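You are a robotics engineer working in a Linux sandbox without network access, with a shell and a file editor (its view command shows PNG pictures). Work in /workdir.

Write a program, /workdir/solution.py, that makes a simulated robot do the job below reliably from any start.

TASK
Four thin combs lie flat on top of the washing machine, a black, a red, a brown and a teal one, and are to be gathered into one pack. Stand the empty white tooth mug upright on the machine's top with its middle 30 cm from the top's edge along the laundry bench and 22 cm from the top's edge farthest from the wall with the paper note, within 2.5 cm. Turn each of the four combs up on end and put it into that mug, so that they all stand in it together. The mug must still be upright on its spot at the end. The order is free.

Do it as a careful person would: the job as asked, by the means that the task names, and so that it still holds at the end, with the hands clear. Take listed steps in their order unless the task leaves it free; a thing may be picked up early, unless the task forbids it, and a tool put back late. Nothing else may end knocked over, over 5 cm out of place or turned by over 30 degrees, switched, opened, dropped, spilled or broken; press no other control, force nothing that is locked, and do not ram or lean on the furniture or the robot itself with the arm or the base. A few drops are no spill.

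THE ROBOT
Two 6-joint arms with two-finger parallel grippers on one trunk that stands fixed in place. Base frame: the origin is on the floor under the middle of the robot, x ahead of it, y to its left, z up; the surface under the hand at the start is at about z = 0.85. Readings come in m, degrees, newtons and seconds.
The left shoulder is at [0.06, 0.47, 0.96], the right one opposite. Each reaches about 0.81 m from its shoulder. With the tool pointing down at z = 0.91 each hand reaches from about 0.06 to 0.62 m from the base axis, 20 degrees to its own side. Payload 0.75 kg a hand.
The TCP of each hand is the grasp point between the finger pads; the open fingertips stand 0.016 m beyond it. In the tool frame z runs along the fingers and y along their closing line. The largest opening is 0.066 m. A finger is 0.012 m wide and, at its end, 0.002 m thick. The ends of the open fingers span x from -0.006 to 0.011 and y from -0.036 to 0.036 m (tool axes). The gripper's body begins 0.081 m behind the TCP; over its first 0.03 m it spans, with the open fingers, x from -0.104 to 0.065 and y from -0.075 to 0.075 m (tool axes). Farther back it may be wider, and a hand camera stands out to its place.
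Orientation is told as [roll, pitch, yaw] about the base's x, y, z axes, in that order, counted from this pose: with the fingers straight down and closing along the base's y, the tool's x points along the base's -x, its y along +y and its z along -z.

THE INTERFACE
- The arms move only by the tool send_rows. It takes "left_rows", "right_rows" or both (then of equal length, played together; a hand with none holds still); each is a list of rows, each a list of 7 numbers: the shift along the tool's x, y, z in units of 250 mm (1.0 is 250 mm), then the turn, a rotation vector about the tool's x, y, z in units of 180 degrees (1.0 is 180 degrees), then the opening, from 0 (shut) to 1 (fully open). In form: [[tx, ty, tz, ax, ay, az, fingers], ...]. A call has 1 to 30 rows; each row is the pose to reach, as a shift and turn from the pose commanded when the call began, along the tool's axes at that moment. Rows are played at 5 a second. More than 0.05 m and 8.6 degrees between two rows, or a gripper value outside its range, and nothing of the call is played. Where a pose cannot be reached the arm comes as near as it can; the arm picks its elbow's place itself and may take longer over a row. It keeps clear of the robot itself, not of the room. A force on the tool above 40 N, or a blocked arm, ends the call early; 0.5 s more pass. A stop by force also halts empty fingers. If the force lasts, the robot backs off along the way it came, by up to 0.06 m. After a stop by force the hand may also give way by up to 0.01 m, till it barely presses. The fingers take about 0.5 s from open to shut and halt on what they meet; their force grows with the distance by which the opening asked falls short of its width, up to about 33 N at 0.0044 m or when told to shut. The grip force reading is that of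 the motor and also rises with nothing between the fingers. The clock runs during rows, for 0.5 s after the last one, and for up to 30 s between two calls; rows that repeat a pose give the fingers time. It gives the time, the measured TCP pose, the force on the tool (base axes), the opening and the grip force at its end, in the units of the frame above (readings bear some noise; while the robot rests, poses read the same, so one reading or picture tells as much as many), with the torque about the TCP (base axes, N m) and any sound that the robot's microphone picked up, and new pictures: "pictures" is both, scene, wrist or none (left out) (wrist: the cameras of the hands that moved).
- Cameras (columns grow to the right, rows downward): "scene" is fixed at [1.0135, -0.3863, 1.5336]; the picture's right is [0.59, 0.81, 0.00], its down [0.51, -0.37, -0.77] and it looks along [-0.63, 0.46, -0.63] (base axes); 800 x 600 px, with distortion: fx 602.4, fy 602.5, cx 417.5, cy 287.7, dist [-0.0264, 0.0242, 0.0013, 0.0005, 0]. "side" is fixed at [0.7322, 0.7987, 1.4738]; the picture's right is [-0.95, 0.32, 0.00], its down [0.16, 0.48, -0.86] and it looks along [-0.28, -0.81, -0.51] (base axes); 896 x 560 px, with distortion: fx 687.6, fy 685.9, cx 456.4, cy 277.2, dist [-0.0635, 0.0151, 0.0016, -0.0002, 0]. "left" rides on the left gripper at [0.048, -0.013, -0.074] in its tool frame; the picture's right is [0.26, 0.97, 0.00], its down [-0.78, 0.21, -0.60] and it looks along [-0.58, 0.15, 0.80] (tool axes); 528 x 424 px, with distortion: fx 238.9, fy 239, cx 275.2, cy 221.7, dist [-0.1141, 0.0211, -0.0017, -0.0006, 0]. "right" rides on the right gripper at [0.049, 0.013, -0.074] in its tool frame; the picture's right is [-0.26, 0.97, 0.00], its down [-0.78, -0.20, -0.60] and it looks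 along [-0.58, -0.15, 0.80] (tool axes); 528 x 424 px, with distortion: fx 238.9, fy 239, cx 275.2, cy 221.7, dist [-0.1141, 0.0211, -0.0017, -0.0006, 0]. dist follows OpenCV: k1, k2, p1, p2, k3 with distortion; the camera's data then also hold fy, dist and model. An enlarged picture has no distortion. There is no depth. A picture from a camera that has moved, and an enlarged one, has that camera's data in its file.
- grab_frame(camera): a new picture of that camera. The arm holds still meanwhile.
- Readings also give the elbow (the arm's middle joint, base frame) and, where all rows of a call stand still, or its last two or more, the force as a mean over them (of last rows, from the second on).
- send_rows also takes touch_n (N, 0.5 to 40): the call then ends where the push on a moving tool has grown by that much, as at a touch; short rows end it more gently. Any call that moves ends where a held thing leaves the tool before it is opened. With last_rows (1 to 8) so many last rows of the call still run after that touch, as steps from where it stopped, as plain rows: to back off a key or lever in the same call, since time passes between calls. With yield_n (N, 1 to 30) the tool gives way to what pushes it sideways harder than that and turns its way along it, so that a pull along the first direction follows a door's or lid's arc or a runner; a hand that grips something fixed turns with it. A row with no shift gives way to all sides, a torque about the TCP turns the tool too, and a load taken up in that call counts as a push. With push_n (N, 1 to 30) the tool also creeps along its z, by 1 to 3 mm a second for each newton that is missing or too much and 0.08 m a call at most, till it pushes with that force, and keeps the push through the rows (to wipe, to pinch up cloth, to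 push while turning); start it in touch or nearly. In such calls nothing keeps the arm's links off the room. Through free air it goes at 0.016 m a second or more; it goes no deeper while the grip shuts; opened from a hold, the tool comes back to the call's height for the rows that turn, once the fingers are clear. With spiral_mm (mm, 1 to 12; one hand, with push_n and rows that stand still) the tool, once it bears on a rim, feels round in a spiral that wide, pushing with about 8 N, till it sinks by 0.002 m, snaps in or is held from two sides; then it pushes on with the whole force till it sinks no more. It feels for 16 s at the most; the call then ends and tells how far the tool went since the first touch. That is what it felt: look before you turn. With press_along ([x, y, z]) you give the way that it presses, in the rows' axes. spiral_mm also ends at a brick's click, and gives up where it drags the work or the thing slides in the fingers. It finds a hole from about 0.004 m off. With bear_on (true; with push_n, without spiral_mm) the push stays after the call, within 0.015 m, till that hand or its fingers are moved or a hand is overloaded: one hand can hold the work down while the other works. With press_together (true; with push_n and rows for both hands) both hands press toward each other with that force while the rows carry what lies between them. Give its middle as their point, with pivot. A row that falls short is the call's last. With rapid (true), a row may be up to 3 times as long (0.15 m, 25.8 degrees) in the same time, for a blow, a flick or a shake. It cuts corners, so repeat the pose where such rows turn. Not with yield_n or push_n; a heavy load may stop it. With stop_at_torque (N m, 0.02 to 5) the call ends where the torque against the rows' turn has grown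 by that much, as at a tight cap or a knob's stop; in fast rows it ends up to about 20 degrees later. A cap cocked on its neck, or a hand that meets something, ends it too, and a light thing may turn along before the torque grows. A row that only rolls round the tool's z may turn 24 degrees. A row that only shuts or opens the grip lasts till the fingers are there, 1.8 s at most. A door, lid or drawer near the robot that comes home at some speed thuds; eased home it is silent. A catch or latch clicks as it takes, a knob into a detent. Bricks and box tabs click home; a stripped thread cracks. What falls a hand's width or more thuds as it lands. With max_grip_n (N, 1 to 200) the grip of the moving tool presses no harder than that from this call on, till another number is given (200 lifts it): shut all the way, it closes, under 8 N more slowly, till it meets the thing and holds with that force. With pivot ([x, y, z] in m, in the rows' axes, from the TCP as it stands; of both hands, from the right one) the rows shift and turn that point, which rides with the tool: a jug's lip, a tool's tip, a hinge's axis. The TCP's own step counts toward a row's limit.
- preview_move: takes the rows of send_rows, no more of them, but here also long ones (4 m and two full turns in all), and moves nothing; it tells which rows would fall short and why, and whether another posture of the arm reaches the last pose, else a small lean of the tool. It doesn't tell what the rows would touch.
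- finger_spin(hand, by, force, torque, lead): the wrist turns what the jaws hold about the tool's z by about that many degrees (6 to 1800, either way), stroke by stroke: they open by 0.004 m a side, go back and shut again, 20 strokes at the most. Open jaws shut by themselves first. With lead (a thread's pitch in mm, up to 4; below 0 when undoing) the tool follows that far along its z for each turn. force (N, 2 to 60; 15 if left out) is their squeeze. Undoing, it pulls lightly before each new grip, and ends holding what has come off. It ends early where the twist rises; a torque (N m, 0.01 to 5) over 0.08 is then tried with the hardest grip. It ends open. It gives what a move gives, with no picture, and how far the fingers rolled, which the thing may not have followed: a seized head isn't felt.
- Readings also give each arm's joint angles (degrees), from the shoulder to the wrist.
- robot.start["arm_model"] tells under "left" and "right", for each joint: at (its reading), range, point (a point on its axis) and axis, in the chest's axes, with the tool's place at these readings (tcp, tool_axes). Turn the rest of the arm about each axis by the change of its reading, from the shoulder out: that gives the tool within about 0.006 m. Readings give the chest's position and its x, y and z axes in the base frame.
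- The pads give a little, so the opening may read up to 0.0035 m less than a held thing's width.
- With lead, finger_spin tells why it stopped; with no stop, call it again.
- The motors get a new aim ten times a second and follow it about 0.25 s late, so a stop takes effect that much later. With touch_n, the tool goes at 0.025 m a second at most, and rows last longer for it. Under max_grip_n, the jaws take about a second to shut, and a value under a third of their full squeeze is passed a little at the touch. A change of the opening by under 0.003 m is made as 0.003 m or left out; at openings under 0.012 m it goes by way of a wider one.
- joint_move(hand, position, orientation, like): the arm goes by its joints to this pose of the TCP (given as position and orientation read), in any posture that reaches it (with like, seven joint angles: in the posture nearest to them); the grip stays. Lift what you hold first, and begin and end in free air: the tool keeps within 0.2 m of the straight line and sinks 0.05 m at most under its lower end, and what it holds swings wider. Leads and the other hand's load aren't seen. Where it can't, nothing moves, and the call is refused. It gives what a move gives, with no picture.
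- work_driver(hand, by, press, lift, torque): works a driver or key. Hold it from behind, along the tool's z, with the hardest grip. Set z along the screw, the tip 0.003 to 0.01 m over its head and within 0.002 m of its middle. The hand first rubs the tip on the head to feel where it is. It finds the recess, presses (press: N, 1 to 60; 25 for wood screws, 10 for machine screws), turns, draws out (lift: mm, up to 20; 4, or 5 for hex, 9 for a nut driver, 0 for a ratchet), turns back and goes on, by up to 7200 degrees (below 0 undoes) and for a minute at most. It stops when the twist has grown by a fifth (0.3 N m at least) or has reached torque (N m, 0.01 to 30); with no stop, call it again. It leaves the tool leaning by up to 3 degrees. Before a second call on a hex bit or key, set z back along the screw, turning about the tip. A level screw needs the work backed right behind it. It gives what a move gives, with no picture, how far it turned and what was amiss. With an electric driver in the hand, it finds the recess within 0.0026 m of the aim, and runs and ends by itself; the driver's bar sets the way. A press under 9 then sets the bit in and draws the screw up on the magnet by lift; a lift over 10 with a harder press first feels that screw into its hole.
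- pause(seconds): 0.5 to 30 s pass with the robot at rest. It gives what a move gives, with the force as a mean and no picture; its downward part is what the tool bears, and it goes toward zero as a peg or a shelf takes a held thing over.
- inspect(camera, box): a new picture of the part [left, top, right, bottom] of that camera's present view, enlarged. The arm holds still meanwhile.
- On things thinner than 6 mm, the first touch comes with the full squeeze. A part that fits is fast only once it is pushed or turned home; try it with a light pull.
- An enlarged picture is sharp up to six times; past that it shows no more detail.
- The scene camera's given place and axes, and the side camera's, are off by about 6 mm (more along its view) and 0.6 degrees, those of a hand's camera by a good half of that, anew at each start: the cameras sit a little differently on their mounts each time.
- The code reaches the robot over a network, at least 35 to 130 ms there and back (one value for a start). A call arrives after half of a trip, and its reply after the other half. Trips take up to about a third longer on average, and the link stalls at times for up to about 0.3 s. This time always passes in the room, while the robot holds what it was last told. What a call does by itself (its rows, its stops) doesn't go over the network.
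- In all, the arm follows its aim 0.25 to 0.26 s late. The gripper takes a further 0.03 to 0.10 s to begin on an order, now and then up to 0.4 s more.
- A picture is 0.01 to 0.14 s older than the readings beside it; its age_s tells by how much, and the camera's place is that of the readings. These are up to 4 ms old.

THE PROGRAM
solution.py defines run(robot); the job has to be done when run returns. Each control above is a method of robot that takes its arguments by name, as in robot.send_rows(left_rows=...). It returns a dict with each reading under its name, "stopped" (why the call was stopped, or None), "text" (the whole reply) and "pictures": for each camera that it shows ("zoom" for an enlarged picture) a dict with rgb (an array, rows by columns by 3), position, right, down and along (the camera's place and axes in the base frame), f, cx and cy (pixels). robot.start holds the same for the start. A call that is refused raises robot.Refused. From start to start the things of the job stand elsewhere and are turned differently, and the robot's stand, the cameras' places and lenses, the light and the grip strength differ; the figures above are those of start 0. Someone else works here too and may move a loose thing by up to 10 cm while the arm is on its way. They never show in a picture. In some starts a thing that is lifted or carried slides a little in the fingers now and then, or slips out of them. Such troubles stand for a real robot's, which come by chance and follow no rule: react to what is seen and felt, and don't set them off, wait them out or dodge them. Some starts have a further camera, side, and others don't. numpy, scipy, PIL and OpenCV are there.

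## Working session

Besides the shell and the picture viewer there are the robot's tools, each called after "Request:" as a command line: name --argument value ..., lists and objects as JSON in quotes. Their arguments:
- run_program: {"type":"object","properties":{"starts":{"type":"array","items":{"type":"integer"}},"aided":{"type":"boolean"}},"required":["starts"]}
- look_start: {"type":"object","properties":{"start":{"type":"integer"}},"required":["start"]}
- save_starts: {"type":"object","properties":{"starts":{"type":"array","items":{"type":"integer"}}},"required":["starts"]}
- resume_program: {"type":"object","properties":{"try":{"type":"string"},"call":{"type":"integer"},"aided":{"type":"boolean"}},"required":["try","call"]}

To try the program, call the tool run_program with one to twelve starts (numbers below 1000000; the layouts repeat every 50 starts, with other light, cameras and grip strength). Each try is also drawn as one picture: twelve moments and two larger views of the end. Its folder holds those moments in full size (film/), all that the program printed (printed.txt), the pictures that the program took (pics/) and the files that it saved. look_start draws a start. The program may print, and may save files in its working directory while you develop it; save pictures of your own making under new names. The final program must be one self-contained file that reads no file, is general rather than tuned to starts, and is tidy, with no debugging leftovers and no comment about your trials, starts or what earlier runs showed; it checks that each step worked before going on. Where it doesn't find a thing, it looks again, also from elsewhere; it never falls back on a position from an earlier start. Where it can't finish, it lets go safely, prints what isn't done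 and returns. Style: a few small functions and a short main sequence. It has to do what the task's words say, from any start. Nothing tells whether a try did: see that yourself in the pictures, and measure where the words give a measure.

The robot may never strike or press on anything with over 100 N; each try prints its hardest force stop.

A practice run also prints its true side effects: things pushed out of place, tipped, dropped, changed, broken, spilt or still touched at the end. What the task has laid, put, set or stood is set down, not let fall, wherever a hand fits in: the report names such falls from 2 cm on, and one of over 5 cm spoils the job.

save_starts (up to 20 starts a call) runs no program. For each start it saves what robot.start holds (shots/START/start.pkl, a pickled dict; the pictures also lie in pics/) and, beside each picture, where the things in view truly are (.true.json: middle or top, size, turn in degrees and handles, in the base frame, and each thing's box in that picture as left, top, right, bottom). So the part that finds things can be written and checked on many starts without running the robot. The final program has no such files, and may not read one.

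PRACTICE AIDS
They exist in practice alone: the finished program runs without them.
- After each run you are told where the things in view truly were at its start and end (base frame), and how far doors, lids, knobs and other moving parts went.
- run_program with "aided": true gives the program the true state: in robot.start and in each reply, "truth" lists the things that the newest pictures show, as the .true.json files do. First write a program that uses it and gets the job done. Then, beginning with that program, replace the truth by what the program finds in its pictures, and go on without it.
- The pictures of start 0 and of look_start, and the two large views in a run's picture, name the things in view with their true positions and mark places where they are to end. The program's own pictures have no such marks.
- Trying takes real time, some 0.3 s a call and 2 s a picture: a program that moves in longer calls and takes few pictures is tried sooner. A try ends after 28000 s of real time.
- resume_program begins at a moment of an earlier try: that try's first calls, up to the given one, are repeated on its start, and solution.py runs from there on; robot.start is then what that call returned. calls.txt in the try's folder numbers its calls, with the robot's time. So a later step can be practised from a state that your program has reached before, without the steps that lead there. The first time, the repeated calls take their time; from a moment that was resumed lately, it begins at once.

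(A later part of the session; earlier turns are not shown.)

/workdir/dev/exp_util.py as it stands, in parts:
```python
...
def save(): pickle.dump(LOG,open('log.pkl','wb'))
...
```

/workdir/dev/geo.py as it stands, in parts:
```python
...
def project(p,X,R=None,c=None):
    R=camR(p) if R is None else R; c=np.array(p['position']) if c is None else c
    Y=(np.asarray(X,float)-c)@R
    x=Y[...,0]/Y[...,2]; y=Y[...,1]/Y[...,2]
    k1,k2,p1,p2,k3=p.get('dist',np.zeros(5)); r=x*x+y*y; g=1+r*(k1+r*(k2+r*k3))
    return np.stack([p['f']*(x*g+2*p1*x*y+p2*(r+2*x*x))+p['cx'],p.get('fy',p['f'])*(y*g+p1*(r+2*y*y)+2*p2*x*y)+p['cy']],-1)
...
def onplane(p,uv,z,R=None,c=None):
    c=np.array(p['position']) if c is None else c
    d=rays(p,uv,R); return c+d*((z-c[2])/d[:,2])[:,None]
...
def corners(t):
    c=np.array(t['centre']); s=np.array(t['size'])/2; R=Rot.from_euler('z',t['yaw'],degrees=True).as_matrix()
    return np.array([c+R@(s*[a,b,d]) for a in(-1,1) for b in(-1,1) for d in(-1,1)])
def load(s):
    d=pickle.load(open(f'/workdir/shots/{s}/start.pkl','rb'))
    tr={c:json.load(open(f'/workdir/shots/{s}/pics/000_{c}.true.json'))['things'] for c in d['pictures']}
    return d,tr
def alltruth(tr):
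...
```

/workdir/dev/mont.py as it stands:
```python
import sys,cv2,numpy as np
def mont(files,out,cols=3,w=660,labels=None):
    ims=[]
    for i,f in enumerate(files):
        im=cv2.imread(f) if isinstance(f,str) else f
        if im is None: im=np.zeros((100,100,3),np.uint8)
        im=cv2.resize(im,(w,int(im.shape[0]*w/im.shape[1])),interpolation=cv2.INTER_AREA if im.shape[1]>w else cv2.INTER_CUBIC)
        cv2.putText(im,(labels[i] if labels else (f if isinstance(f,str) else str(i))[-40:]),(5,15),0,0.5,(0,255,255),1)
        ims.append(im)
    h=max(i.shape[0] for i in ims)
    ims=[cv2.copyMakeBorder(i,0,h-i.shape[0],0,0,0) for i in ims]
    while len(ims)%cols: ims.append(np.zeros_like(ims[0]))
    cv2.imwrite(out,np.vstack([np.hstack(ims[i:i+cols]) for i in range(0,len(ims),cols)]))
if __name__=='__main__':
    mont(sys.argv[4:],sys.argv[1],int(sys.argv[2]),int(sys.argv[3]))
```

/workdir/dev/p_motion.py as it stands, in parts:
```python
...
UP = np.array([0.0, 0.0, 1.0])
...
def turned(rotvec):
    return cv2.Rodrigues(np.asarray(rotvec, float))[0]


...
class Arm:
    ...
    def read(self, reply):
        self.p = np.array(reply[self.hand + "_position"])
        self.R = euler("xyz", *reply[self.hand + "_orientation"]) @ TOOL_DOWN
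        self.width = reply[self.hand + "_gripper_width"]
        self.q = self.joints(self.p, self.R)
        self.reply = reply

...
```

View /workdir/view/a.png

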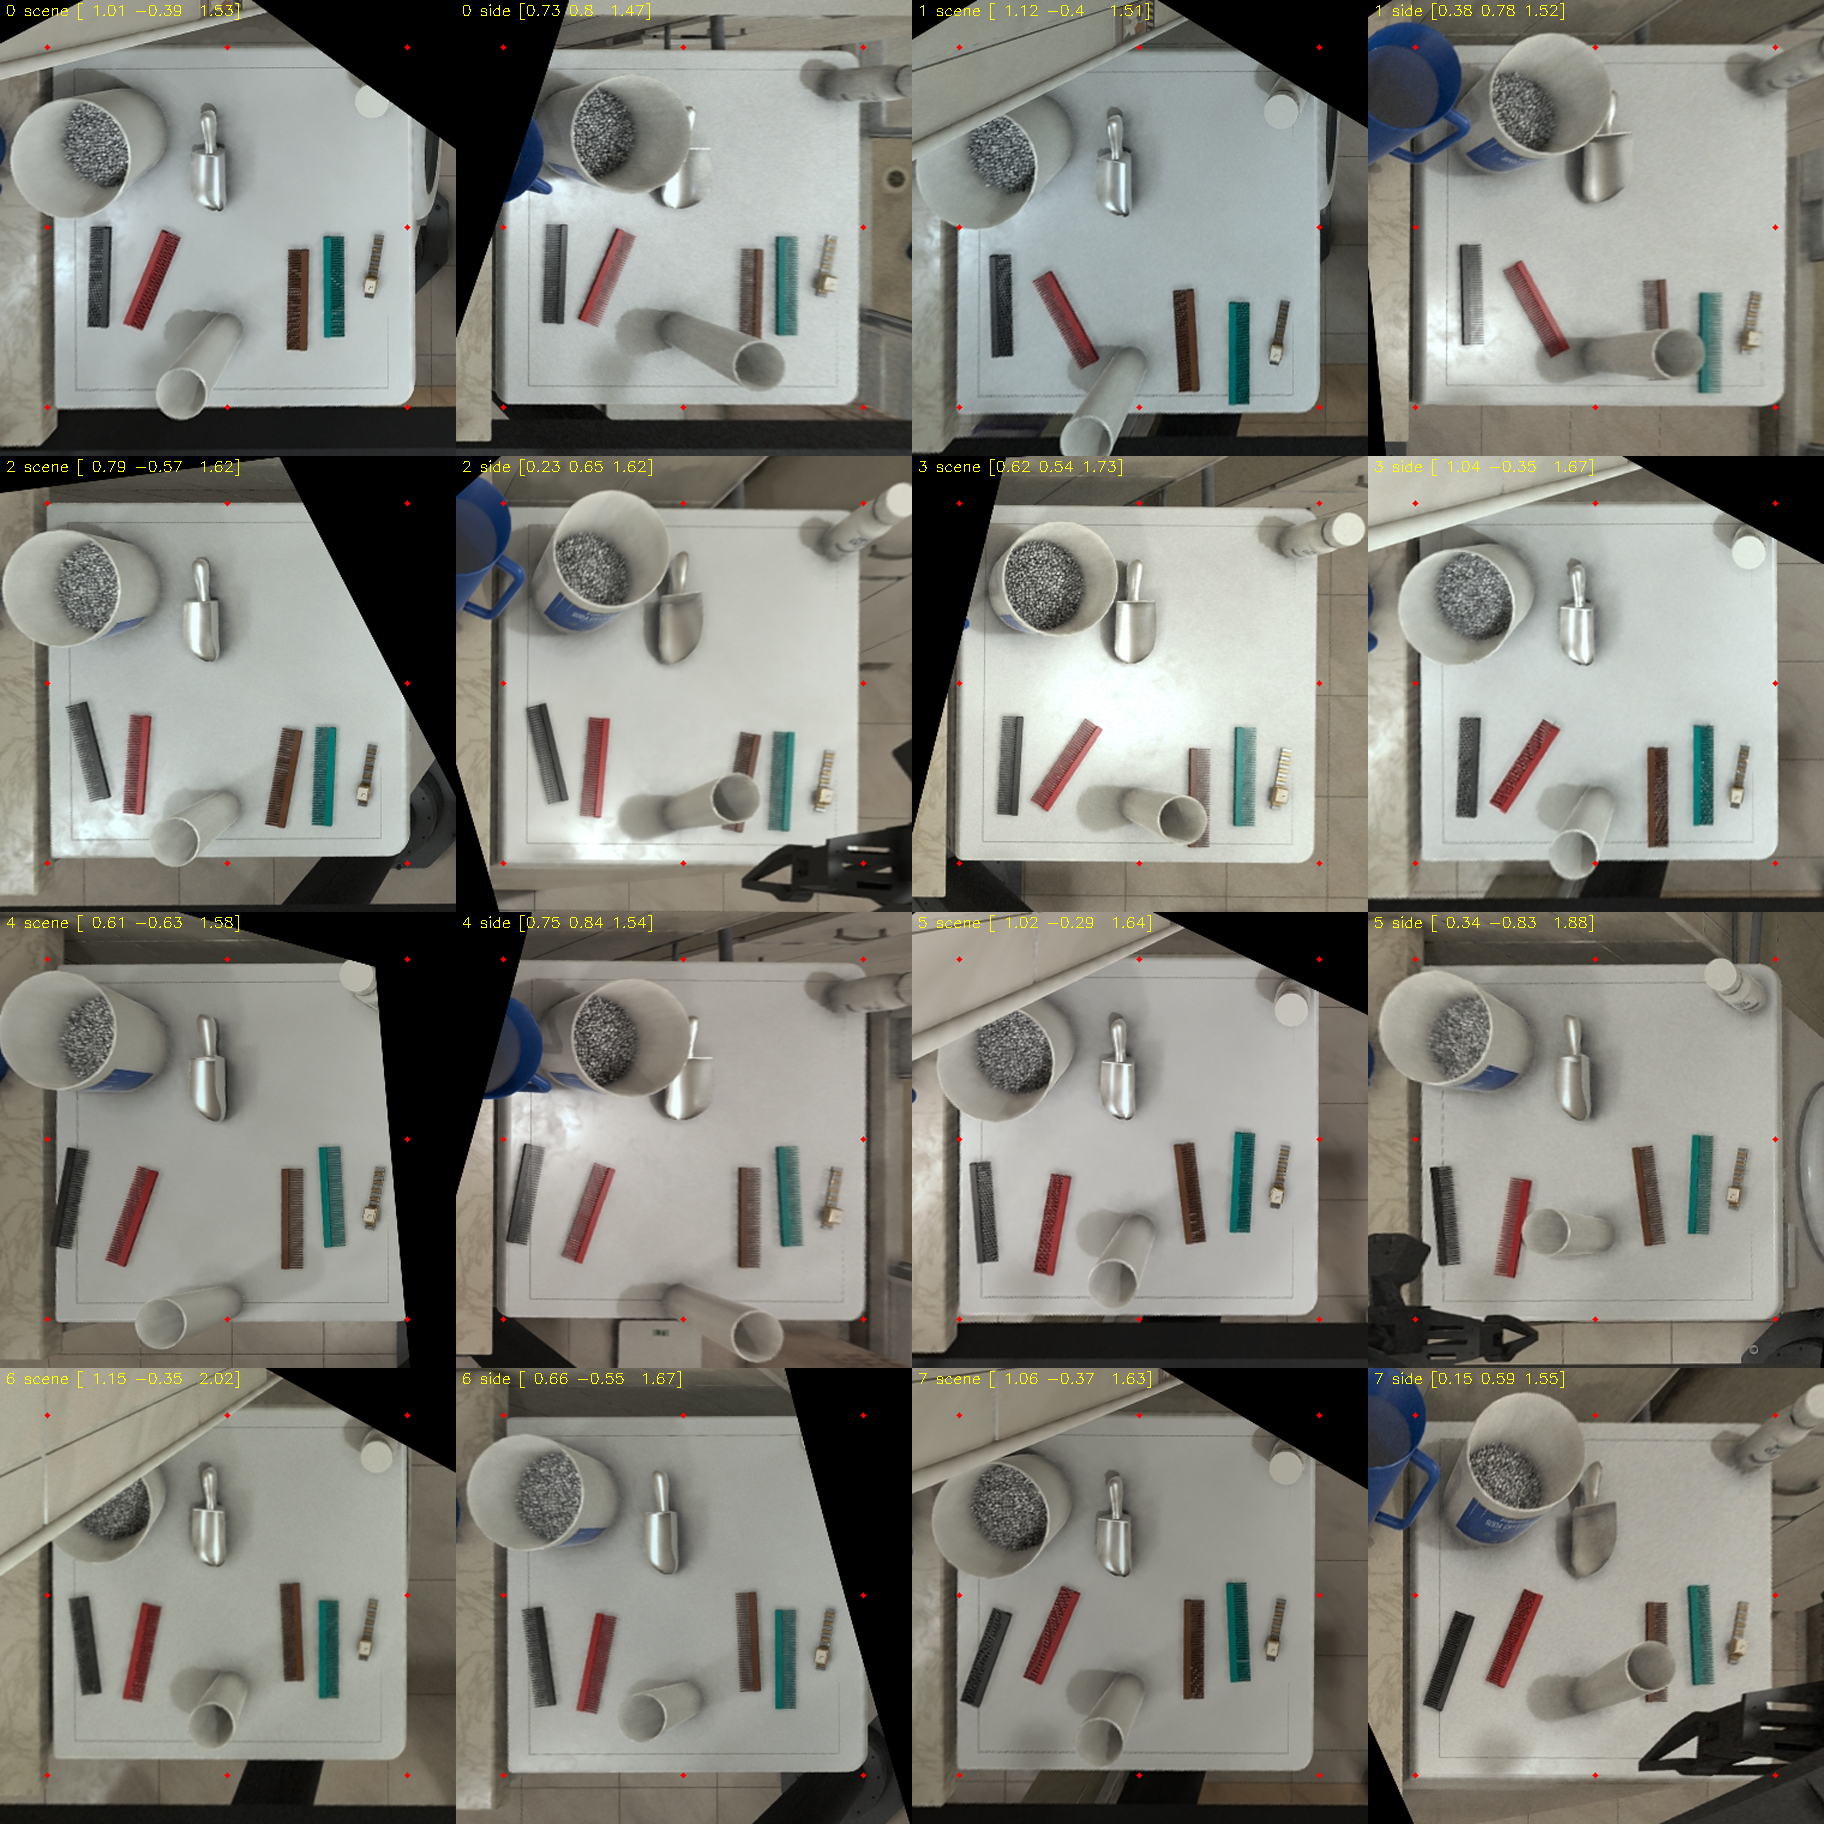

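```bash
cd /workdir; python3 - <<'E'
import cv2,sys
sys.path.insert(0,'dev')
from mont import mont
c=lambda f,x,y,w=200,h=180: cv2.imread(f)[y:y+h,x:x+w]
P='runs/007_start5/pics/'
mont([c(P+'017_left.png',180,80),c(P+'069_right.png',170,80),c(P+'032_left.png',170,120),cv2.imread('runs/005_start0/pics/016_zoom.png'),cv2.imread(P+'004_left.png'),cv2.imread(P+'035_left.png')],'view/a.png',3,600)
E
ls runs/007_start5/pics | grep zoom
```

```text
(no output)
```

View /workdir/view/a.png

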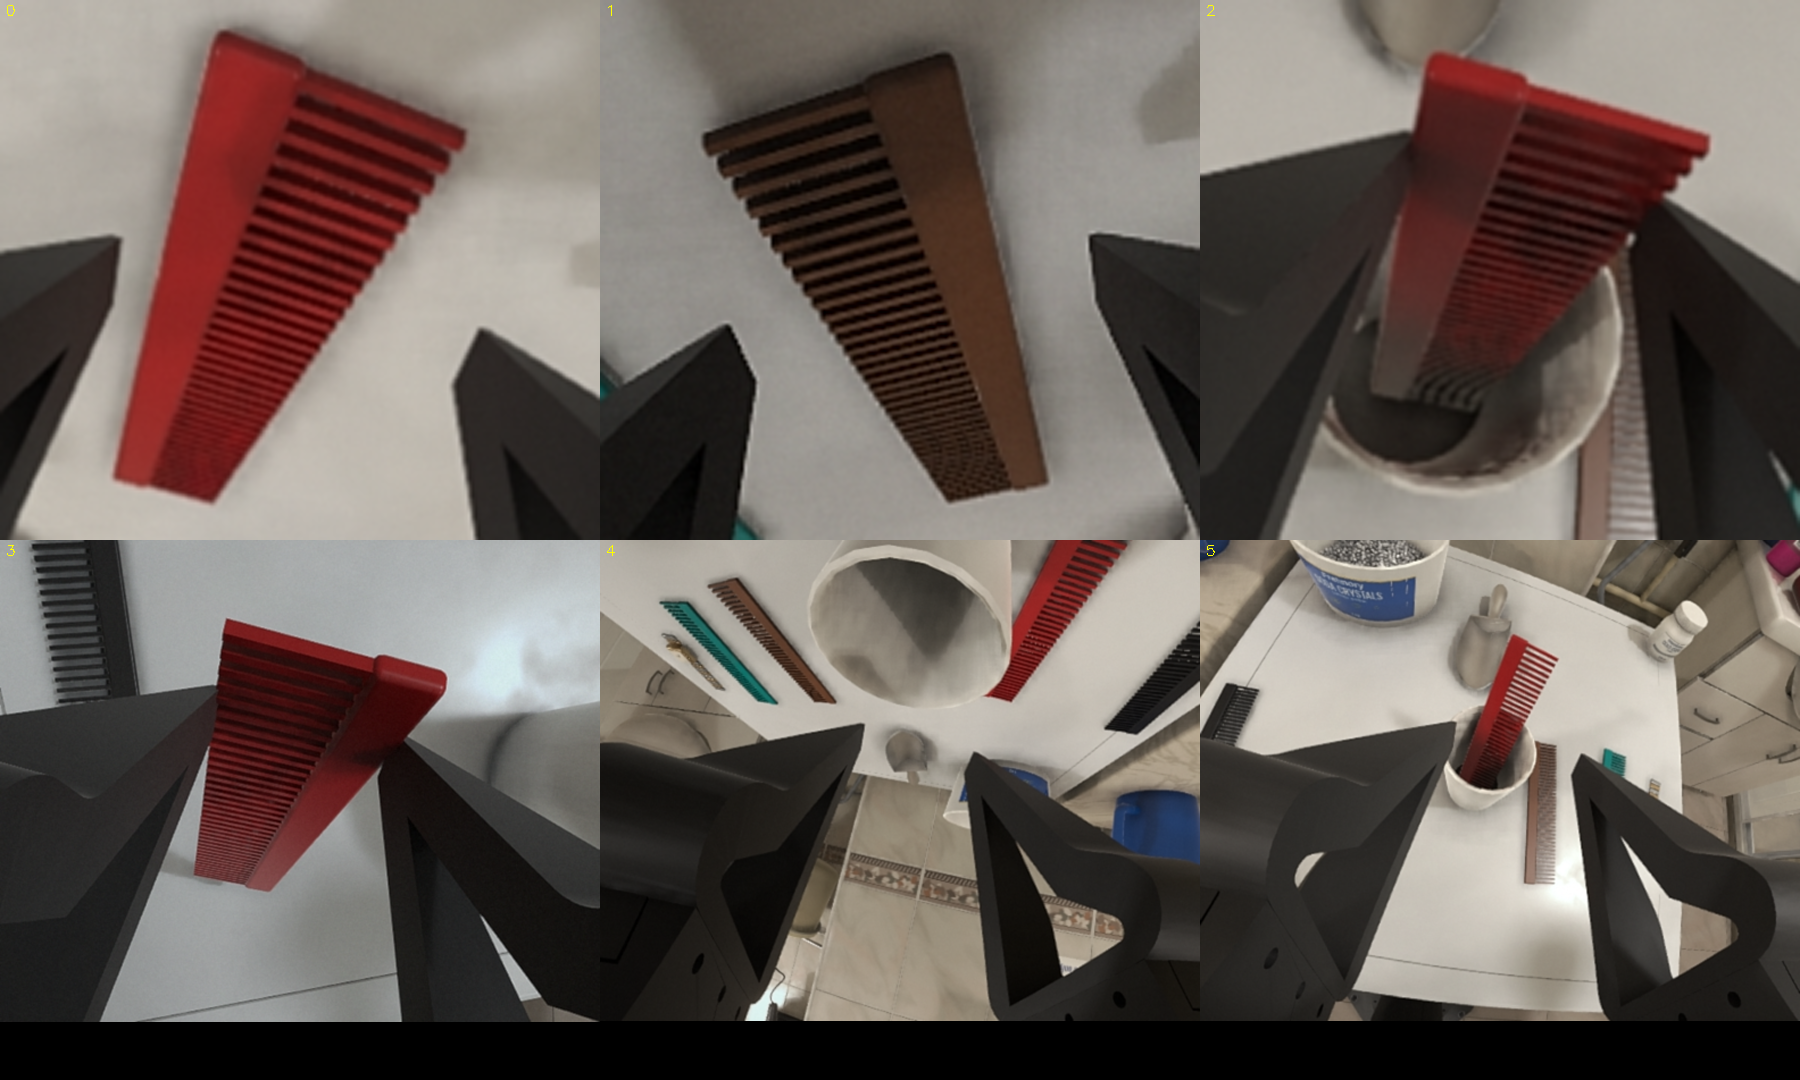

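```bash
cd /workdir/dev; cat > p_vision.py <<'E'


# ---------------------------------------------------------------- seeing

TOP_Z, TOP_SIZE = 0.85, 0.60
MUG_HEIGHT, MUG_RADIUS, MUG_FOOT = 0.098, 0.035, 0.025
COMB_HALF = np.array([0.083, 0.017, 0.002])


def grid(*ranges):
    return np.stack(np.meshgrid(*ranges, indexing="ij"), -1)


class View:
    """A picture together with its camera."""

    def __init__(self, picture):
        self.rgb = picture["rgb"].astype(np.float32)
        self.place = np.array(picture["position"], float)
        self.axes = Rotation.from_matrix(np.transpose([picture[k] for k in ("right", "down", "along")])).as_matrix()
        self.focus = np.array([picture["f"], picture.get("fy", picture["f"])])
        self.centre = np.array([picture["cx"], picture["cy"]])
        self.dist = picture.get("dist", np.zeros(5))
        self.white = np.log(cv2.GaussianBlur(self.rgb, (0, 0), 0.8).min(2) + 25)

    def pixels(self, points):
        local = (points - self.place) @ self.axes
        x, y = np.moveaxis(np.clip(local[..., :2] / np.maximum(local[..., 2:], 1e-3), -2, 2), -1, 0)
        k1, k2, p1, p2, k3 = self.dist
        r2 = x * x + y * y
        gain = 1 + r2 * (k1 + r2 * (k2 + r2 * k3)) + 2 * (p1 * y + p2 * x)
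        return np.stack([x * gain + p2 * r2, y * gain + p1 * r2], -1) * self.focus + self.centre


def sample(image, pixels):
    """The image at these pixels; NaN outside it."""
    flat = np.float32(pixels).reshape(-1, 2)
    rows = np.resize(flat, (len(flat) // 1024 + 1, 1024, 2))
    values = cv2.remap(image, rows, None, cv2.INTER_LINEAR, borderValue=[np.nan] * 4)
    return values.reshape(rows.size // 2, -1)[:len(flat)].reshape(pixels.shape[:-1] + image.shape[2:])


def find_corner(view):
    """The top's corner between the bench and the edge farthest from the wall, and how well it shows."""
    cell = 0.002
    xs, ys = np.arange(0.1, 1.15, cell), np.arange(0.55, -0.55, -cell)
    flat = sample(view.white, view.pixels(grid(xs, ys, [TOP_Z])[:, :, 0]))
    size = round(TOP_SIZE / cell)
    sides = []
    for image in (flat, flat.T):
        step = np.nan_to_num(np.tanh((np.roll(image, -2, 0) - np.roll(image, 2, 0)) / 0.3))
        sides.append(cv2.blur(step, (size, 1), anchor=(0, 0), borderType=cv2.BORDER_CONSTANT))
    slackened = [maximum_filter1d(s, 9, 0)[:-size] + maximum_filter1d(-s, 9, 0)[size:] for s in sides]
    total = slackened[0][:, :len(ys) - size] + slackened[1][:, :len(xs) - size].T
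    i, j = np.unravel_index(np.argmax(total[8:, 8:]), total[8:, 8:].shape)
    corner = [xs[i + np.argmax(sides[0][i:i + 17, j + 8])], ys[j + np.argmax(sides[1][j:j + 17, i + 8])], TOP_Z]
    return np.array(corner), total[i + 8, j + 8]
E
cat > lib.py <<'E'
import sys,os
sys.path.insert(0,'/workdir/dev')
from scipy.ndimage import maximum_filter1d
for f in ('p_motion','p_vision','p_task'):
    if os.path.exists(f'/workdir/dev/{f}.py'): exec(compile(open(f'/workdir/dev/{f}.py').read(),f,'exec'))
import geo,pickle,time
from mont import mont
np.set_printoptions(precision=3,suppress=True,linewidth=170)
def camoff(p,things):
    "offset (true - nominal on the plane) from the combs' boxes"
    e=[]
    for t in things:
        if t['name']=='comb' and 'box' in t:
            uv=geo.project(p,geo.corners(t)); b=np.r_[uv.min(0),uv.max(0)]; B=np.array(t['box'],float); dd=B-b
            if abs(dd[2]-dd[0])<4 and abs(dd[3]-dd[1])<4:
                q=geo.onplane(p,[(B[:2]+B[2:])/2-0.5,(b[:2]+b[2:])/2],0.852); e.append(q[0]-q[1])
    return np.median(e,0) if e else np.full(3,np.nan)
E
cat > t_corner.py <<'E'
from lib import *
E=[]
for s in range(50):
    d,tr=geo.load(s); top,cs,m=geo.alltruth(tr); C=np.array(top['top'])+[-0.34,0.19,0]
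    for cam in('scene','side'):
        p=d['pictures'][cam]; v=View(p); t=time.time(); c,q=find_corner(v); t=time.time()-t
        off=camoff(p,tr[cam]); e=(c-C-off)[:2]*1000
        el=np.degrees(np.arctan2(v.place[2]-0.85,[v.place[0]-C[0],C[1]-v.place[1]]))
        E.append([*e,*el,q,s,cam=='side',*off[:2]*1000])
E=np.array(E); np.save('corner.npy',E); print(t)
for k in (0,1):
    for lo,hi in [(0,45),(45,55),(55,70),(70,90),(90,110),(110,180)]:
        a=E[(E[:,2+k]>=lo)&(E[:,2+k]<hi),k]
        if len(a): print(k,lo,hi,len(a),'med %.1f min %.1f max %.1f'%(np.nanmedian(a),np.nanmin(a),np.nanmax(a)))
print(E[np.argsort(E[:,4])[:6]]); print('off',np.nanstd(E[:,7:],0),np.nanmax(abs(E[:,7:]),0))
E
python3 t_corner.py
```

```text
0.0228726863861084
0 0 45 11 med 4.1 min -1.5 max 9.0
0 45 55 21 med 5.3 min 2.7 max 8.3
0 55 70 35 med 4.2 min -73.9 max 7.7
0 70 90 21 med 2.2 min -0.4 max 4.6
0 90 110 12 med 0.3 min -1.6 max 5.0
1 0 45 29 med -4.2 min -8.0 max 6.4
1 45 55 28 med -2.8 min -11.3 max 1.8
1 55 70 3 med -3.0 min -7.8 max -2.9
1 90 110 9 med 2.7 min -1.0 max 5.3
1 110 180 31 med 4.0 min -3.6 max 14.9
[[  2.174  -4.358  71.04   36.534   1.812   4.      0.     -6.174  -9.642]
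 [-73.917  -1.464  57.481 116.425   1.889  43.      1.     -0.083  -8.536]
 [  7.252  -5.989  40.196  52.34    1.971  18.      1.      6.748   1.989]
 [  1.736  -2.743  37.435  48.173   2.153  32.      1.     -3.736   4.743]
 [  2.757   6.421  54.834  36.642   2.164  22.      0.     -2.757   9.579]
 [  7.12   -5.659  55.452  38.374   2.19   38.      0.     -1.12   -4.341]]
off [7.102 6.735] [20.004 22.391]
```

```bash
cd /workdir/dev; python3 - <<'E'
from lib import *
E=np.load('corner.npy')
b=np.c_[E[:,0]-4, E[:,1]-np.where(E[:,3]>90,4,-4)]
bad=E[np.argsort(-np.nan_to_num(abs(b).max(1),nan=99))[:8]]; print(bad)
ims=[];lab=[]
for r in bad:
    s=int(r[5]); cam='side' if r[6] else 'scene'
    d,tr=geo.load(s); v=View(d['pictures'][cam]); c,q=find_corner(v)
    X=grid(c[0]+np.arange(0.7,-0.1,-0.002),c[1]+np.arange(0.1,-0.7,-0.002),[0.85])[:,:,0]
    im=np.nan_to_num(sample(v.rgb,v.pixels(X)))[...,::-1].astype(np.uint8).copy()
    for a in (50,350):
        for b in range(50,351,30): cv2.circle(im,(a,b),1,(0,0,255),-1); cv2.circle(im,(b,a),1,(0,0,255),-1)
    ims.append(im); lab.append(f'{s} {cam} {r[:2].round()}')
mont(ims,'../view/a.png',4,480,lab)
E
```

```text
[[-73.917  -1.464  57.481 116.425   1.889  43.      1.     -0.083  -8.536]
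 [  4.223  14.852  60.368 125.146   2.903   4.      1.     -2.223  -6.852]
 [  3.396  14.829  57.174 126.873   2.798  17.      1.      0.604  -0.829]
 [  0.795  14.695  97.492 125.022   2.816  22.      1.     -8.795   1.305]
 [  2.757   6.421  54.834  36.642   2.164  22.      0.     -2.757   9.579]
 [ -0.447   4.523  89.629  39.543   2.778  12.      0.      0.447  13.477]
 [  1.172  -3.588  96.141 114.586   2.733   2.      1.     -3.172   1.588]
 [  5.11  -11.276  67.607  45.63    2.345  30.      0.    -15.11  -10.724]]
```

View /workdir/view/a.png

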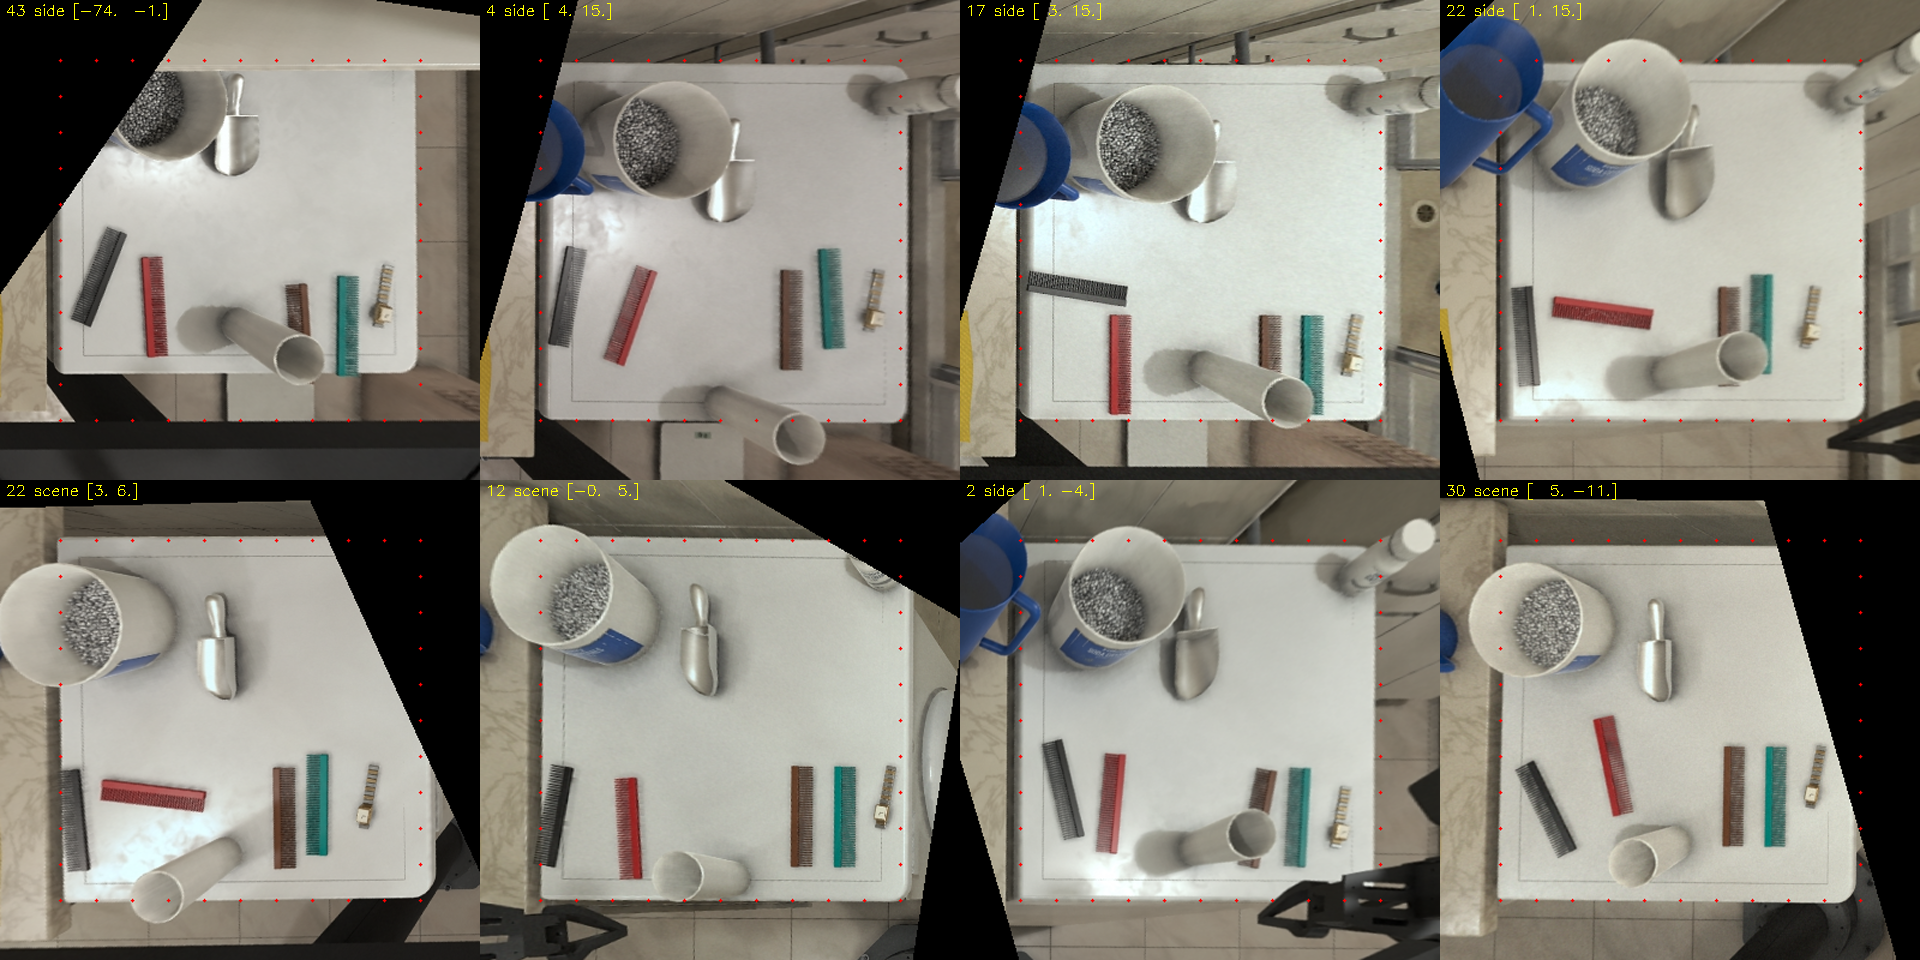

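```bash
cd /workdir/dev; cat > p_vision.py <<'E'


# ---------------------------------------------------------------- seeing

TOP_Z, TOP_SIZE, TOP_ROUNDING = 0.85, 0.60, 0.008
MUG_HEIGHT, MUG_RADIUS, MUG_FOOT = 0.098, 0.035, 0.025
COMB_HALF = np.array([0.083, 0.017, 0.002])


def grid(*ranges):
    return np.stack(np.meshgrid(*ranges, indexing="ij"), -1)


def unit(vectors):
    return vectors / (np.linalg.norm(vectors, axis=-1, keepdims=True) + 1e-9)


def sample(image, pixels):
    """The image at these pixels; NaN outside it."""
    flat = np.float32(pixels).reshape(-1, 2)
    rows = np.resize(flat, (len(flat) // 1024 + 1, 1024, 2))
    values = cv2.remap(image, rows, None, cv2.INTER_LINEAR, borderValue=[np.nan] * 4)
    return values.reshape(rows.size // 2, -1)[:len(flat)].reshape(pixels.shape[:-1] + image.shape[2:])


def strokes(start, end, count):
    """A line cut into so many short strokes."""
    points = np.linspace(start, end, count + 1)
    return np.stack([points[:-1], points[1:]], 1)


class View:
    """A picture together with its camera."""

    def __init__(self, picture):
        self.place = np.array(picture["position"], float)
        self.axes = Rotation.from_matrix(np.transpose([picture[k] for k in ("right", "down", "along")])).as_matrix()
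        self.focus = np.array([picture["f"], picture.get("fy", picture["f"])])
        self.centre = np.array([picture["cx"], picture["cy"]])
        self.dist = picture.get("dist", np.zeros(5))
        rgb = cv2.GaussianBlur(np.float32(picture["rgb"]), (0, 0), 0.7)
        top = sample(rgb, self.pixels(grid(np.linspace(0.35, 0.85, 50), np.linspace(-0.25, 0.25, 50), [TOP_Z])))
        self.rgb = rgb / np.float32(np.nanpercentile(top, 70, axis=(0, 1, 2)))
        self.white = self.rgb.min(2)

    def pixels(self, points):
        local = (points - self.place) @ self.axes
        x, y = np.moveaxis(np.clip(local[..., :2] / np.maximum(local[..., 2:], 1e-3), -2, 2), -1, 0)
        k1, k2, p1, p2, k3 = self.dist
        r2 = x * x + y * y
        gain = 1 + r2 * (k1 + r2 * (k2 + r2 * k3)) + 2 * (p1 * y + p2 * x)
        return np.stack([x * gain + p2 * r2, y * gain + p1 * r2], -1) * self.focus + self.centre

    def normals(self, outline):
        """The strokes' middles in the picture, and the way to their right."""
        ends = self.pixels(outline)
        return ends.mean(-2), unit(ends[..., 1, ::-1] - ends[..., 0, ::-1]) * [-1, 1]


def moved(points, pivot, change):
    """Points after a shift and a turn about the pivot, given as six numbers."""
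    return (points - pivot) @ turned(change[3:]).T + pivot + change[:3]


def snap(view, image, outline, pivot, spread, change, reaches):
    """Refine the change that lays an outline, bright to its right, on the image's edges.

    Returns the change and the share of the strokes that found an edge."""
    for reach in reaches:
        middles, normals = view.normals(moved(outline, pivot, change))
        offsets = np.arange(-reach - 1, reach + 1.1, 0.25)
        profiles = sample(image, middles[:, None] + offsets[:, None] * normals[:, None])
        slopes = np.nan_to_num(profiles[:, 8:] - profiles[:, :-8])
        peaks = slopes.max(1, keepdims=True)
        weights = np.maximum(slopes - 0.8 * peaks, 0) + 1e-9
        edges = middles + normals * (weights @ offsets[4:-4] / weights.sum(1))[:, None]
        trust = np.clip(peaks[:, 0] / 0.1 - 0.3, 0, 1)

        def misses(change):
            return ((view.normals(moved(outline, pivot, change))[0] - edges) * normals).sum(1)

        def residuals(change):
            miss = misses(change) / (0.25 * reach)
            return np.r_[trust * np.sign(miss) * np.sqrt(np.log1p(miss ** 2)), 0.7 * change / spread]

        change = least_squares(residuals, change, x_scale=spread, method="lm").x
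    return change, np.mean(trust * (abs(misses(change)) < 1.2))


def find_corner(view):
    """Roughly, the top's corner between the bench and the edge farthest from the wall."""
    cell = 0.002
    xs, ys = np.arange(0.1, 1.15, cell), np.arange(0.55, -0.55, -cell)
    flat = np.clip(sample(view.white, view.pixels(grid(xs, ys, [TOP_Z])[:, :, 0])), 0.6, 1)
    size = round(TOP_SIZE / cell)
    sides = []
    for image in (flat, flat.T):
        step = np.nan_to_num(np.tanh((np.roll(image, -3, 0) - np.roll(image, 3, 0)) / 0.15))
        step = cv2.blur(step, (size, 7), anchor=(0, 3), borderType=cv2.BORDER_CONSTANT)
        sides.append(step[:-size] - 0.5 * step[size:])
    total = sides[0][:, :len(ys) - size] + sides[1][:, :len(xs) - size].T
    i, j = np.unravel_index(np.argmax(total), total.shape)
    return np.array([xs[i], ys[j], TOP_Z])


def align(view, corner, start):
    """Correct a view's camera so that the top's four rounded edges lie where the corner puts them."""
    ends = corner + TOP_SIZE * np.array([[0, 0, 0], [1, 0, 0], [1, -1, 0], [0, -1, 0], [0, 0, 0]])
    outline = []
    for a, b in zip(ends, ends[1:]):
        inward = np.cross(unit(b - a), UP)
        behind = (view.place - a) @ inward > 0
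        outline += [strokes(a, b, 40)[2:-2] + inward * TOP_ROUNDING * (0.5 if behind else 0.3)]
    spread = np.r_[0.03, 0.03, 0.004, np.radians([0.5, 0.5, 0.5])]
    change, share = snap(view, np.clip(view.white, 0.6, 1), np.vstack(outline), view.place, spread,
                         np.r_[start - corner, 0, 0, 0, 0], (8, 5, 3, 3))
    back = turned(change[3:]).T
    view.place, view.axes = view.place - back @ change[:3], back @ view.axes
    return share
E
cat > t_corner.py <<'E'
from lib import *
E=[]
for s in range(50):
    d,tr=geo.load(s); top,cs,m=geo.alltruth(tr); C=np.array(top['top'])+[-0.34,0.19,0]
    for cam in('scene','side'):
        p=dict(d['pictures'][cam]); v=View(p); t=time.time(); c=find_corner(v); q=align(v,C,c); t=time.time()-t
        off0=camoff(p,tr[cam])
        p['position']=v.place; p['right'],p['down'],p['along']=v.axes.T
        e=camoff(p,tr[cam])[:2]*1000
        el=np.degrees(np.arctan2(v.place[2]-0.85,[v.place[0]-C[0],C[1]-v.place[1]]))
        E.append([*e,*el,q,s,cam=='side',*(c-C-off0)[:2]*1000])
E=np.array(E); np.save('corner.npy',E); print(t)
for k in (0,1):
    for lo,hi in [(0,45),(45,55),(55,70),(70,90),(90,110),(110,180)]:
        a=E[(E[:,2+k]>=lo)&(E[:,2+k]<hi),k]
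        if len(a): print(k,lo,hi,len(a),'med %.1f min %.1f max %.1f'%(np.nanmedian(a),np.nanmin(a),np.nanmax(a)))
print(E[np.argsort(E[:,4])[:4]]); print(E[np.argsort(-abs(E[:,:2]).max(1))[:5]]); print('coarse',np.nanstd(E[:,7:],0),np.nanmax(abs(E[:,7:]),0))
E
python3 t_corner.py
```

```text
Traceback (most recent call last):
  File "/workdir/dev/t_corner.py", line 6, in <module>
    p=dict(d['pictures'][cam]); v=View(p); t=time.time(); c=find_corner(v); q=align(v,C,c); t=time.time()-t
                                                                              ~~~~~^^^^^^^
  File "p_vision", line 115, in align
  File "p_vision", line 70, in snap
  File "p_vision", line 62, in moved
  File "p_motion", line 17, in turned
    return np.median(e,0) if e else np.full(3,np.nan)
           ^^^^^^^^^^^^^^^^^^^^^^^^^^^^^^^^^^^^^^^^
cv2.error: OpenCV(4.12.0) /io/opencv/modules/calib3d/src/calibration_base.cpp:131: error: (-2:Unspecified error) in function 'void cv::Rodrigues(cv::InputArray, cv::OutputArray, cv::OutputArray)'
> Input matrix must be 1x3 or 3x1 for a rotation vector, or 3x3 for a rotation matrix:
>     '((srcSz == Size(3, 1) || srcSz == Size(1, 3)) && srccn == 1) || (srcSz == Size(1, 1) && srccn == 3) || (srcSz == Size(3, 3) && srccn == 1)'
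> where
>     'srcSz' is [1 x 4]
```

```bash
cd /workdir/dev; sed -i 's/np.r_\[start - corner, 0, 0, 0, 0\]/np.r_[start - corner, 0, 0, 0]/' p_vision.py; python3 t_corner.py
```

```text
0.04293012619018555
0 0 45 11 med -2.7 min -4.4 max -1.3
0 45 55 20 med -2.1 min -2.8 max -0.3
0 55 70 36 med -1.4 min -2.5 max -0.1
0 70 90 21 med 0.4 min -0.8 max 2.1
0 90 110 12 med 0.8 min -1.0 max 2.0
1 0 45 29 med 4.1 min 2.6 max 11.4
1 45 55 28 med 2.9 min 1.6 max 4.9
1 55 70 3 med 3.0 min 1.7 max 3.3
1 90 110 9 med -0.4 min -0.9 max 0.5
1 110 180 31 med -1.1 min -2.9 max 0.9
[[ -0.069   2.592  70.989  36.555   0.513   4.      0.      2.174  -6.358]
 [ -1.479  -1.066  57.75  116.831   0.534  43.      1.      6.083   0.536]
 [ -3.399   2.469  40.085  52.305   0.553  18.      1.      9.252   0.011]
 [ -3.494   3.136  38.809  43.556   0.568   1.      0.      6.142  -2.685]]
[[ -0.552  11.413 100.33   36.137   0.834  48.      1.      0.405  -6.234]
 [  0.371  10.468  78.099  40.789   0.896  25.      1.      2.123  -8.393]
 [ -0.553   8.58   55.676  43.158   0.751  12.      1.      4.684  -6.134]
 [ -1.227   7.69   62.854  44.163   0.756   8.      0.      4.159  -6.804]
 [ -1.821   5.955  54.088  43.024   0.632  29.      0.      2.652  -5.433]]
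coarse [2.438 3.217] [10.259 11.276]
```

```bash
cd /workdir/dev; cat > t_corner2.py <<'E'
from lib import *
def align(view, corner, start, a_, b_, skip, lo):
    ends = corner + TOP_SIZE * np.array([[0, 0, 0], [1, 0, 0], [1, -1, 0], [0, -1, 0], [0, 0, 0]])
    outline = []
    for k,(a, b) in enumerate(zip(ends, ends[1:])):
        inward = np.cross(unit(b - a), UP)
        e=np.arctan2(view.place[2]-TOP_Z,(view.place - a) @ inward)
        if e>np.radians(skip) and k in (1,2): continue
        outline += [strokes(a, b, 40)[2:-2] + inward * (a_*max(1-np.tan(e/2),0)+b_)]
    spread = np.r_[0.03, 0.03, 0.004, np.radians([0.5, 0.5, 0.5])]
    change, share = snap(view, np.clip(view.white, lo, 1), np.vstack(outline), view.place, spread,
                         np.r_[start - corner, 0, 0, 0], (8, 5, 3, 3))
    back = turned(change[3:]).T
    view.place, view.axes = view.place - back @ change[:3], back @ view.axes
    return share
D=[]
for s in range(50):
    d,tr=geo.load(s); top,cs,m=geo.alltruth(tr); C=np.array(top['top'])+[-0.34,0.19,0]
    for cam in('scene','side'):
        p=dict(d['pictures'][cam]); v=View(p); D.append((s,cam,p,v,v.place,v.axes,C,find_corner(v),tr[cam]))
for args in [(0.008,0.002,180,.6),(0.012,0.002,180,.6),(0.012,0.002,100,.6),(0.012,0.002,180,.75),(0.01,0.001,100,.6),(0.01,0.003,100,.75),(0.01,0.002,100,.5)]:
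    E=[]
    for s,cam,p,v,pl,ax,C,c,t in D:
        v.place,v.axes=pl,ax; align(v,C,c,*args); p=dict(p); p['position']=v.place; p['right'],p['down'],p['along']=v.axes.T
        E.append(camoff(p,t)[:2]*1000)
    E=np.array(E); print(args,np.nanmean(E,0),np.nanstd(E,0),np.nanmax(abs(E),0))
E
python3 t_corner2.py
```

```text
(0.008, 0.002, 180, 0.6) [-0.301  1.645] [0.621 1.891] [2.585 9.725]
(0.012, 0.002, 180, 0.6) [0.529 1.376] [0.964 1.656] [3.133 8.564]
(0.012, 0.002, 100, 0.6) [ 0.452 -0.161] [0.978 1.911] [3.606 6.985]
(0.012, 0.002, 180, 0.75) [0.435 1.551] [0.997 1.179] [3.001 3.903]
(0.01, 0.001, 100, 0.6) [-0.457  0.209] [0.696 1.407] [2.628 4.444]
(0.01, 0.003, 100, 0.75) [0.341 0.008] [0.856 2.068] [3.461 6.774]
(0.01, 0.002, 100, 0.5) [ 0.097 -0.018] [0.774 1.322] [2.672 5.258]
```

```bash
cd /workdir/dev; python3 - <<'E'
s=open('p_vision.py').read()
s=s.replace("TOP_Z, TOP_SIZE, TOP_ROUNDING = 0.85, 0.60, 0.008","TOP_Z, TOP_SIZE, TOP_ROUNDING = 0.85, 0.60, 0.011")
s=s.replace('''        behind = (view.place - a) @ inward > 0
        outline += [strokes(a, b, 40)[2:-2] + inward * TOP_ROUNDING * (0.5 if behind else 0.3)]
''','''        elevation = np.arctan2(view.place[2] - TOP_Z, (view.place - a) @ inward)
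        outline += [strokes(a, b, 40)[2:-2] + inward * TOP_ROUNDING * max(1.1 - np.tan(elevation / 2), 0.1)]
''').replace("np.clip(view.white, 0.6, 1), np.vstack","np.clip(view.white, 0.75, 1), np.vstack")
s+='''

def grain(view, blur):
    """Each pixel's edge direction as a vector of twice its angle; zero on plain or mottled ground."""
    grey = np.log(view.rgb.mean(2) + 0.15)
    gx, gy = cv2.Sobel(grey, -1, 1, 0) / 8, cv2.Sobel(grey, -1, 0, 1) / 8
    tensor = cv2.GaussianBlur(np.dstack([gx * gx - gy * gy, 2 * gx * gy, gx * gx + gy * gy]), (0, 0), blur)
    return tensor[..., :2] / (tensor[..., 2:] + 0.008 ** 2)


def mug_match(view, feet, blur, rim_only=False):
    """How well an upright mug on each of these spots lies on the view's edges, from -1 to 1."""
    toward = unit((view.place - feet) * [1, 1, 0])[:, None, None]
    turns = np.radians(np.r_[strokes(0, 360, 24), strokes(-75, 75, 6), [[-90, -90]] * 5, [[90, 90]] * 5])
    levels = np.r_[np.ones((24, 2)), np.zeros((6, 2)), strokes(0, 0.8, 5), strokes(0, 0.8, 5)]
    turns, levels = (a[:24 if rim_only else None, :, None] for a in (turns, levels))
    outward = np.cos(turns) * toward + np.sin(turns) * np.cross(UP, toward)
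    outline = feet[:, None, None] + outward * (MUG_FOOT + levels * (MUG_RADIUS - MUG_FOOT)) + UP * levels * MUG_HEIGHT
    middles, normals = view.normals(outline)
    doubled = np.stack([normals[..., 0] ** 2 - normals[..., 1] ** 2, 2 * normals.prod(-1)], -1)
    return np.nan_to_num(sample(grain(view, blur), middles) * doubled).sum(-1).mean(-1)


def find_mug(views, middle, reach, rim_only=False):
    """The middle of the mug's foot within reach of a spot, and how well it shows."""
    for cell, blur in ((0.004, 1.5), (0.001, 0.8)):
        steps = np.arange(-reach, reach + 1e-6, cell)
        feet = middle + grid(steps, steps, [0]).reshape(-1, 3)
        match = np.mean([mug_match(view, feet, blur, rim_only) for view in views], 0)
        middle, reach = feet[np.argmax(match)], 0.005
    return middle, match.max()
'''
open('p_vision.py','w').write(s)
E
cat >> lib.py <<'E'
def aligned(s):
    d,tr=geo.load(s); top,cs,m=geo.alltruth(tr); C=np.array(top['top'])+[-0.34,0.19,0]; V={}
    for cam in('scene','side'):
        v=View(d['pictures'][cam]); align(v,C,find_corner(v)); V[cam]=v
    return d,C,V,cs,m
def draw(v,im,outline,col=(0,255,0),k=1):
    for a,b in v.pixels(outline).reshape(-1,2,2): cv2.line(im,tuple(np.int32(((a+.5)*k-.5)*16)),tuple(np.int32(((b+.5)*k-.5)*16)),col,1,cv2.LINE_AA,4)
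def bgr(v,k=1): return cv2.resize(np.uint8(np.clip(v.rgb[...,::-1]*200,0,255)),None,fx=k,fy=k,interpolation=cv2.INTER_CUBIC)
E
cat > t_mug.py <<'E'
from lib import *
E=[]
for s in range(50):
    d,C,V,cs,m=aligned(s); M=np.array(m['centre']); M[2]=0.85
    for cam,v in V.items():
        t=time.time(); c,q=find_mug([v],C+[0.24,-0.3,0],0.26); t=time.time()-t
        steps=np.arange(-0.26,0.26,0.004); feet=C+[0.24,-0.3,0]+grid(steps,steps,[0]).reshape(-1,3)
        mm=mug_match(v,feet,1.5); far=np.linalg.norm(feet-M,axis=1)>0.03
        u=unit((v.place-M)*[1,1,0])
        E.append([*(c-M)[:2]*1000,(c-M)@u*1000,q,mm[~far].max(),mm[far].max(),s,cam=='side'])
E=np.array(E); print(t); print(E.mean(0),E.std(0)); print(E[np.argsort(E[:,4]-E[:,5])[:6]]); print(E[np.argsort(-abs(E[:,:2]).max(1))[:5]])
E
python3 t_mug.py
```

```text
0.22985363006591797
[ 0.32   2.01   1.87   0.795  0.783  0.402 24.5    0.5  ] [ 2.068  2.61   2.807  0.044  0.041  0.051 14.431  0.5  ]
[[ 2.     0.     1.348  0.61   0.612  0.39  14.     1.   ]
 [ 1.     0.     0.957  0.741  0.711  0.453 18.     1.   ]
 [-1.     3.     2.816  0.854  0.816  0.554 11.     1.   ]
 [-1.     6.     5.836  0.853  0.812  0.545 41.     1.   ]
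 [-1.    -1.     1.083  0.762  0.75   0.481  5.     1.   ]
 [ 1.     0.     0.374  0.746  0.769  0.496  6.     1.   ]]
[[-1.     9.     8.997  0.858  0.823  0.404 10.     0.   ]
 [-3.     8.     8.502  0.774  0.779  0.446  2.     1.   ]
 [-1.     8.     7.984  0.823  0.782  0.438 34.     1.   ]
 [-1.     7.     6.853  0.815  0.805  0.431 23.     1.   ]
 [-3.     7.     7.454  0.773  0.743  0.416 44.     1.   ]]
```

```bash
cd /workdir/dev; python3 - <<'E'
from lib import *
ims=[];lab=[]
for s,cam in [(10,'scene'),(10,'side'),(2,'side'),(2,'scene'),(34,'side'),(23,'side'),(14,'side'),(0,'scene')]:
    d,C,V,cs,m=aligned(s); M=np.array(m['centre']); M[2]=0.85; v=V[cam]
    c,q=find_mug([v],C+[0.24,-0.3,0],0.26); k=5
    im=bgr(v,k)
    a=np.radians(strokes(0,360,48))[::2]; ring=np.stack([np.cos(a),np.sin(a),0*a],-1)
    for P,col in((c,(0,255,0)),(M,(0,0,255))):
        draw(v,im,P+ring*MUG_RADIUS+UP*MUG_HEIGHT,col,k); draw(v,im,P+ring*MUG_FOOT,col,k)
    u,w=np.int32(v.pixels(M+UP*0.05)*k); ims.append(im[max(w-250,0):w+250,max(u-220,0):u+220]); lab.append(f"{s} {cam} {m['yaw']} {m['size']}")
mont(ims,'../view/a.png',4,440,lab)
E
```

```text
(no output)
```

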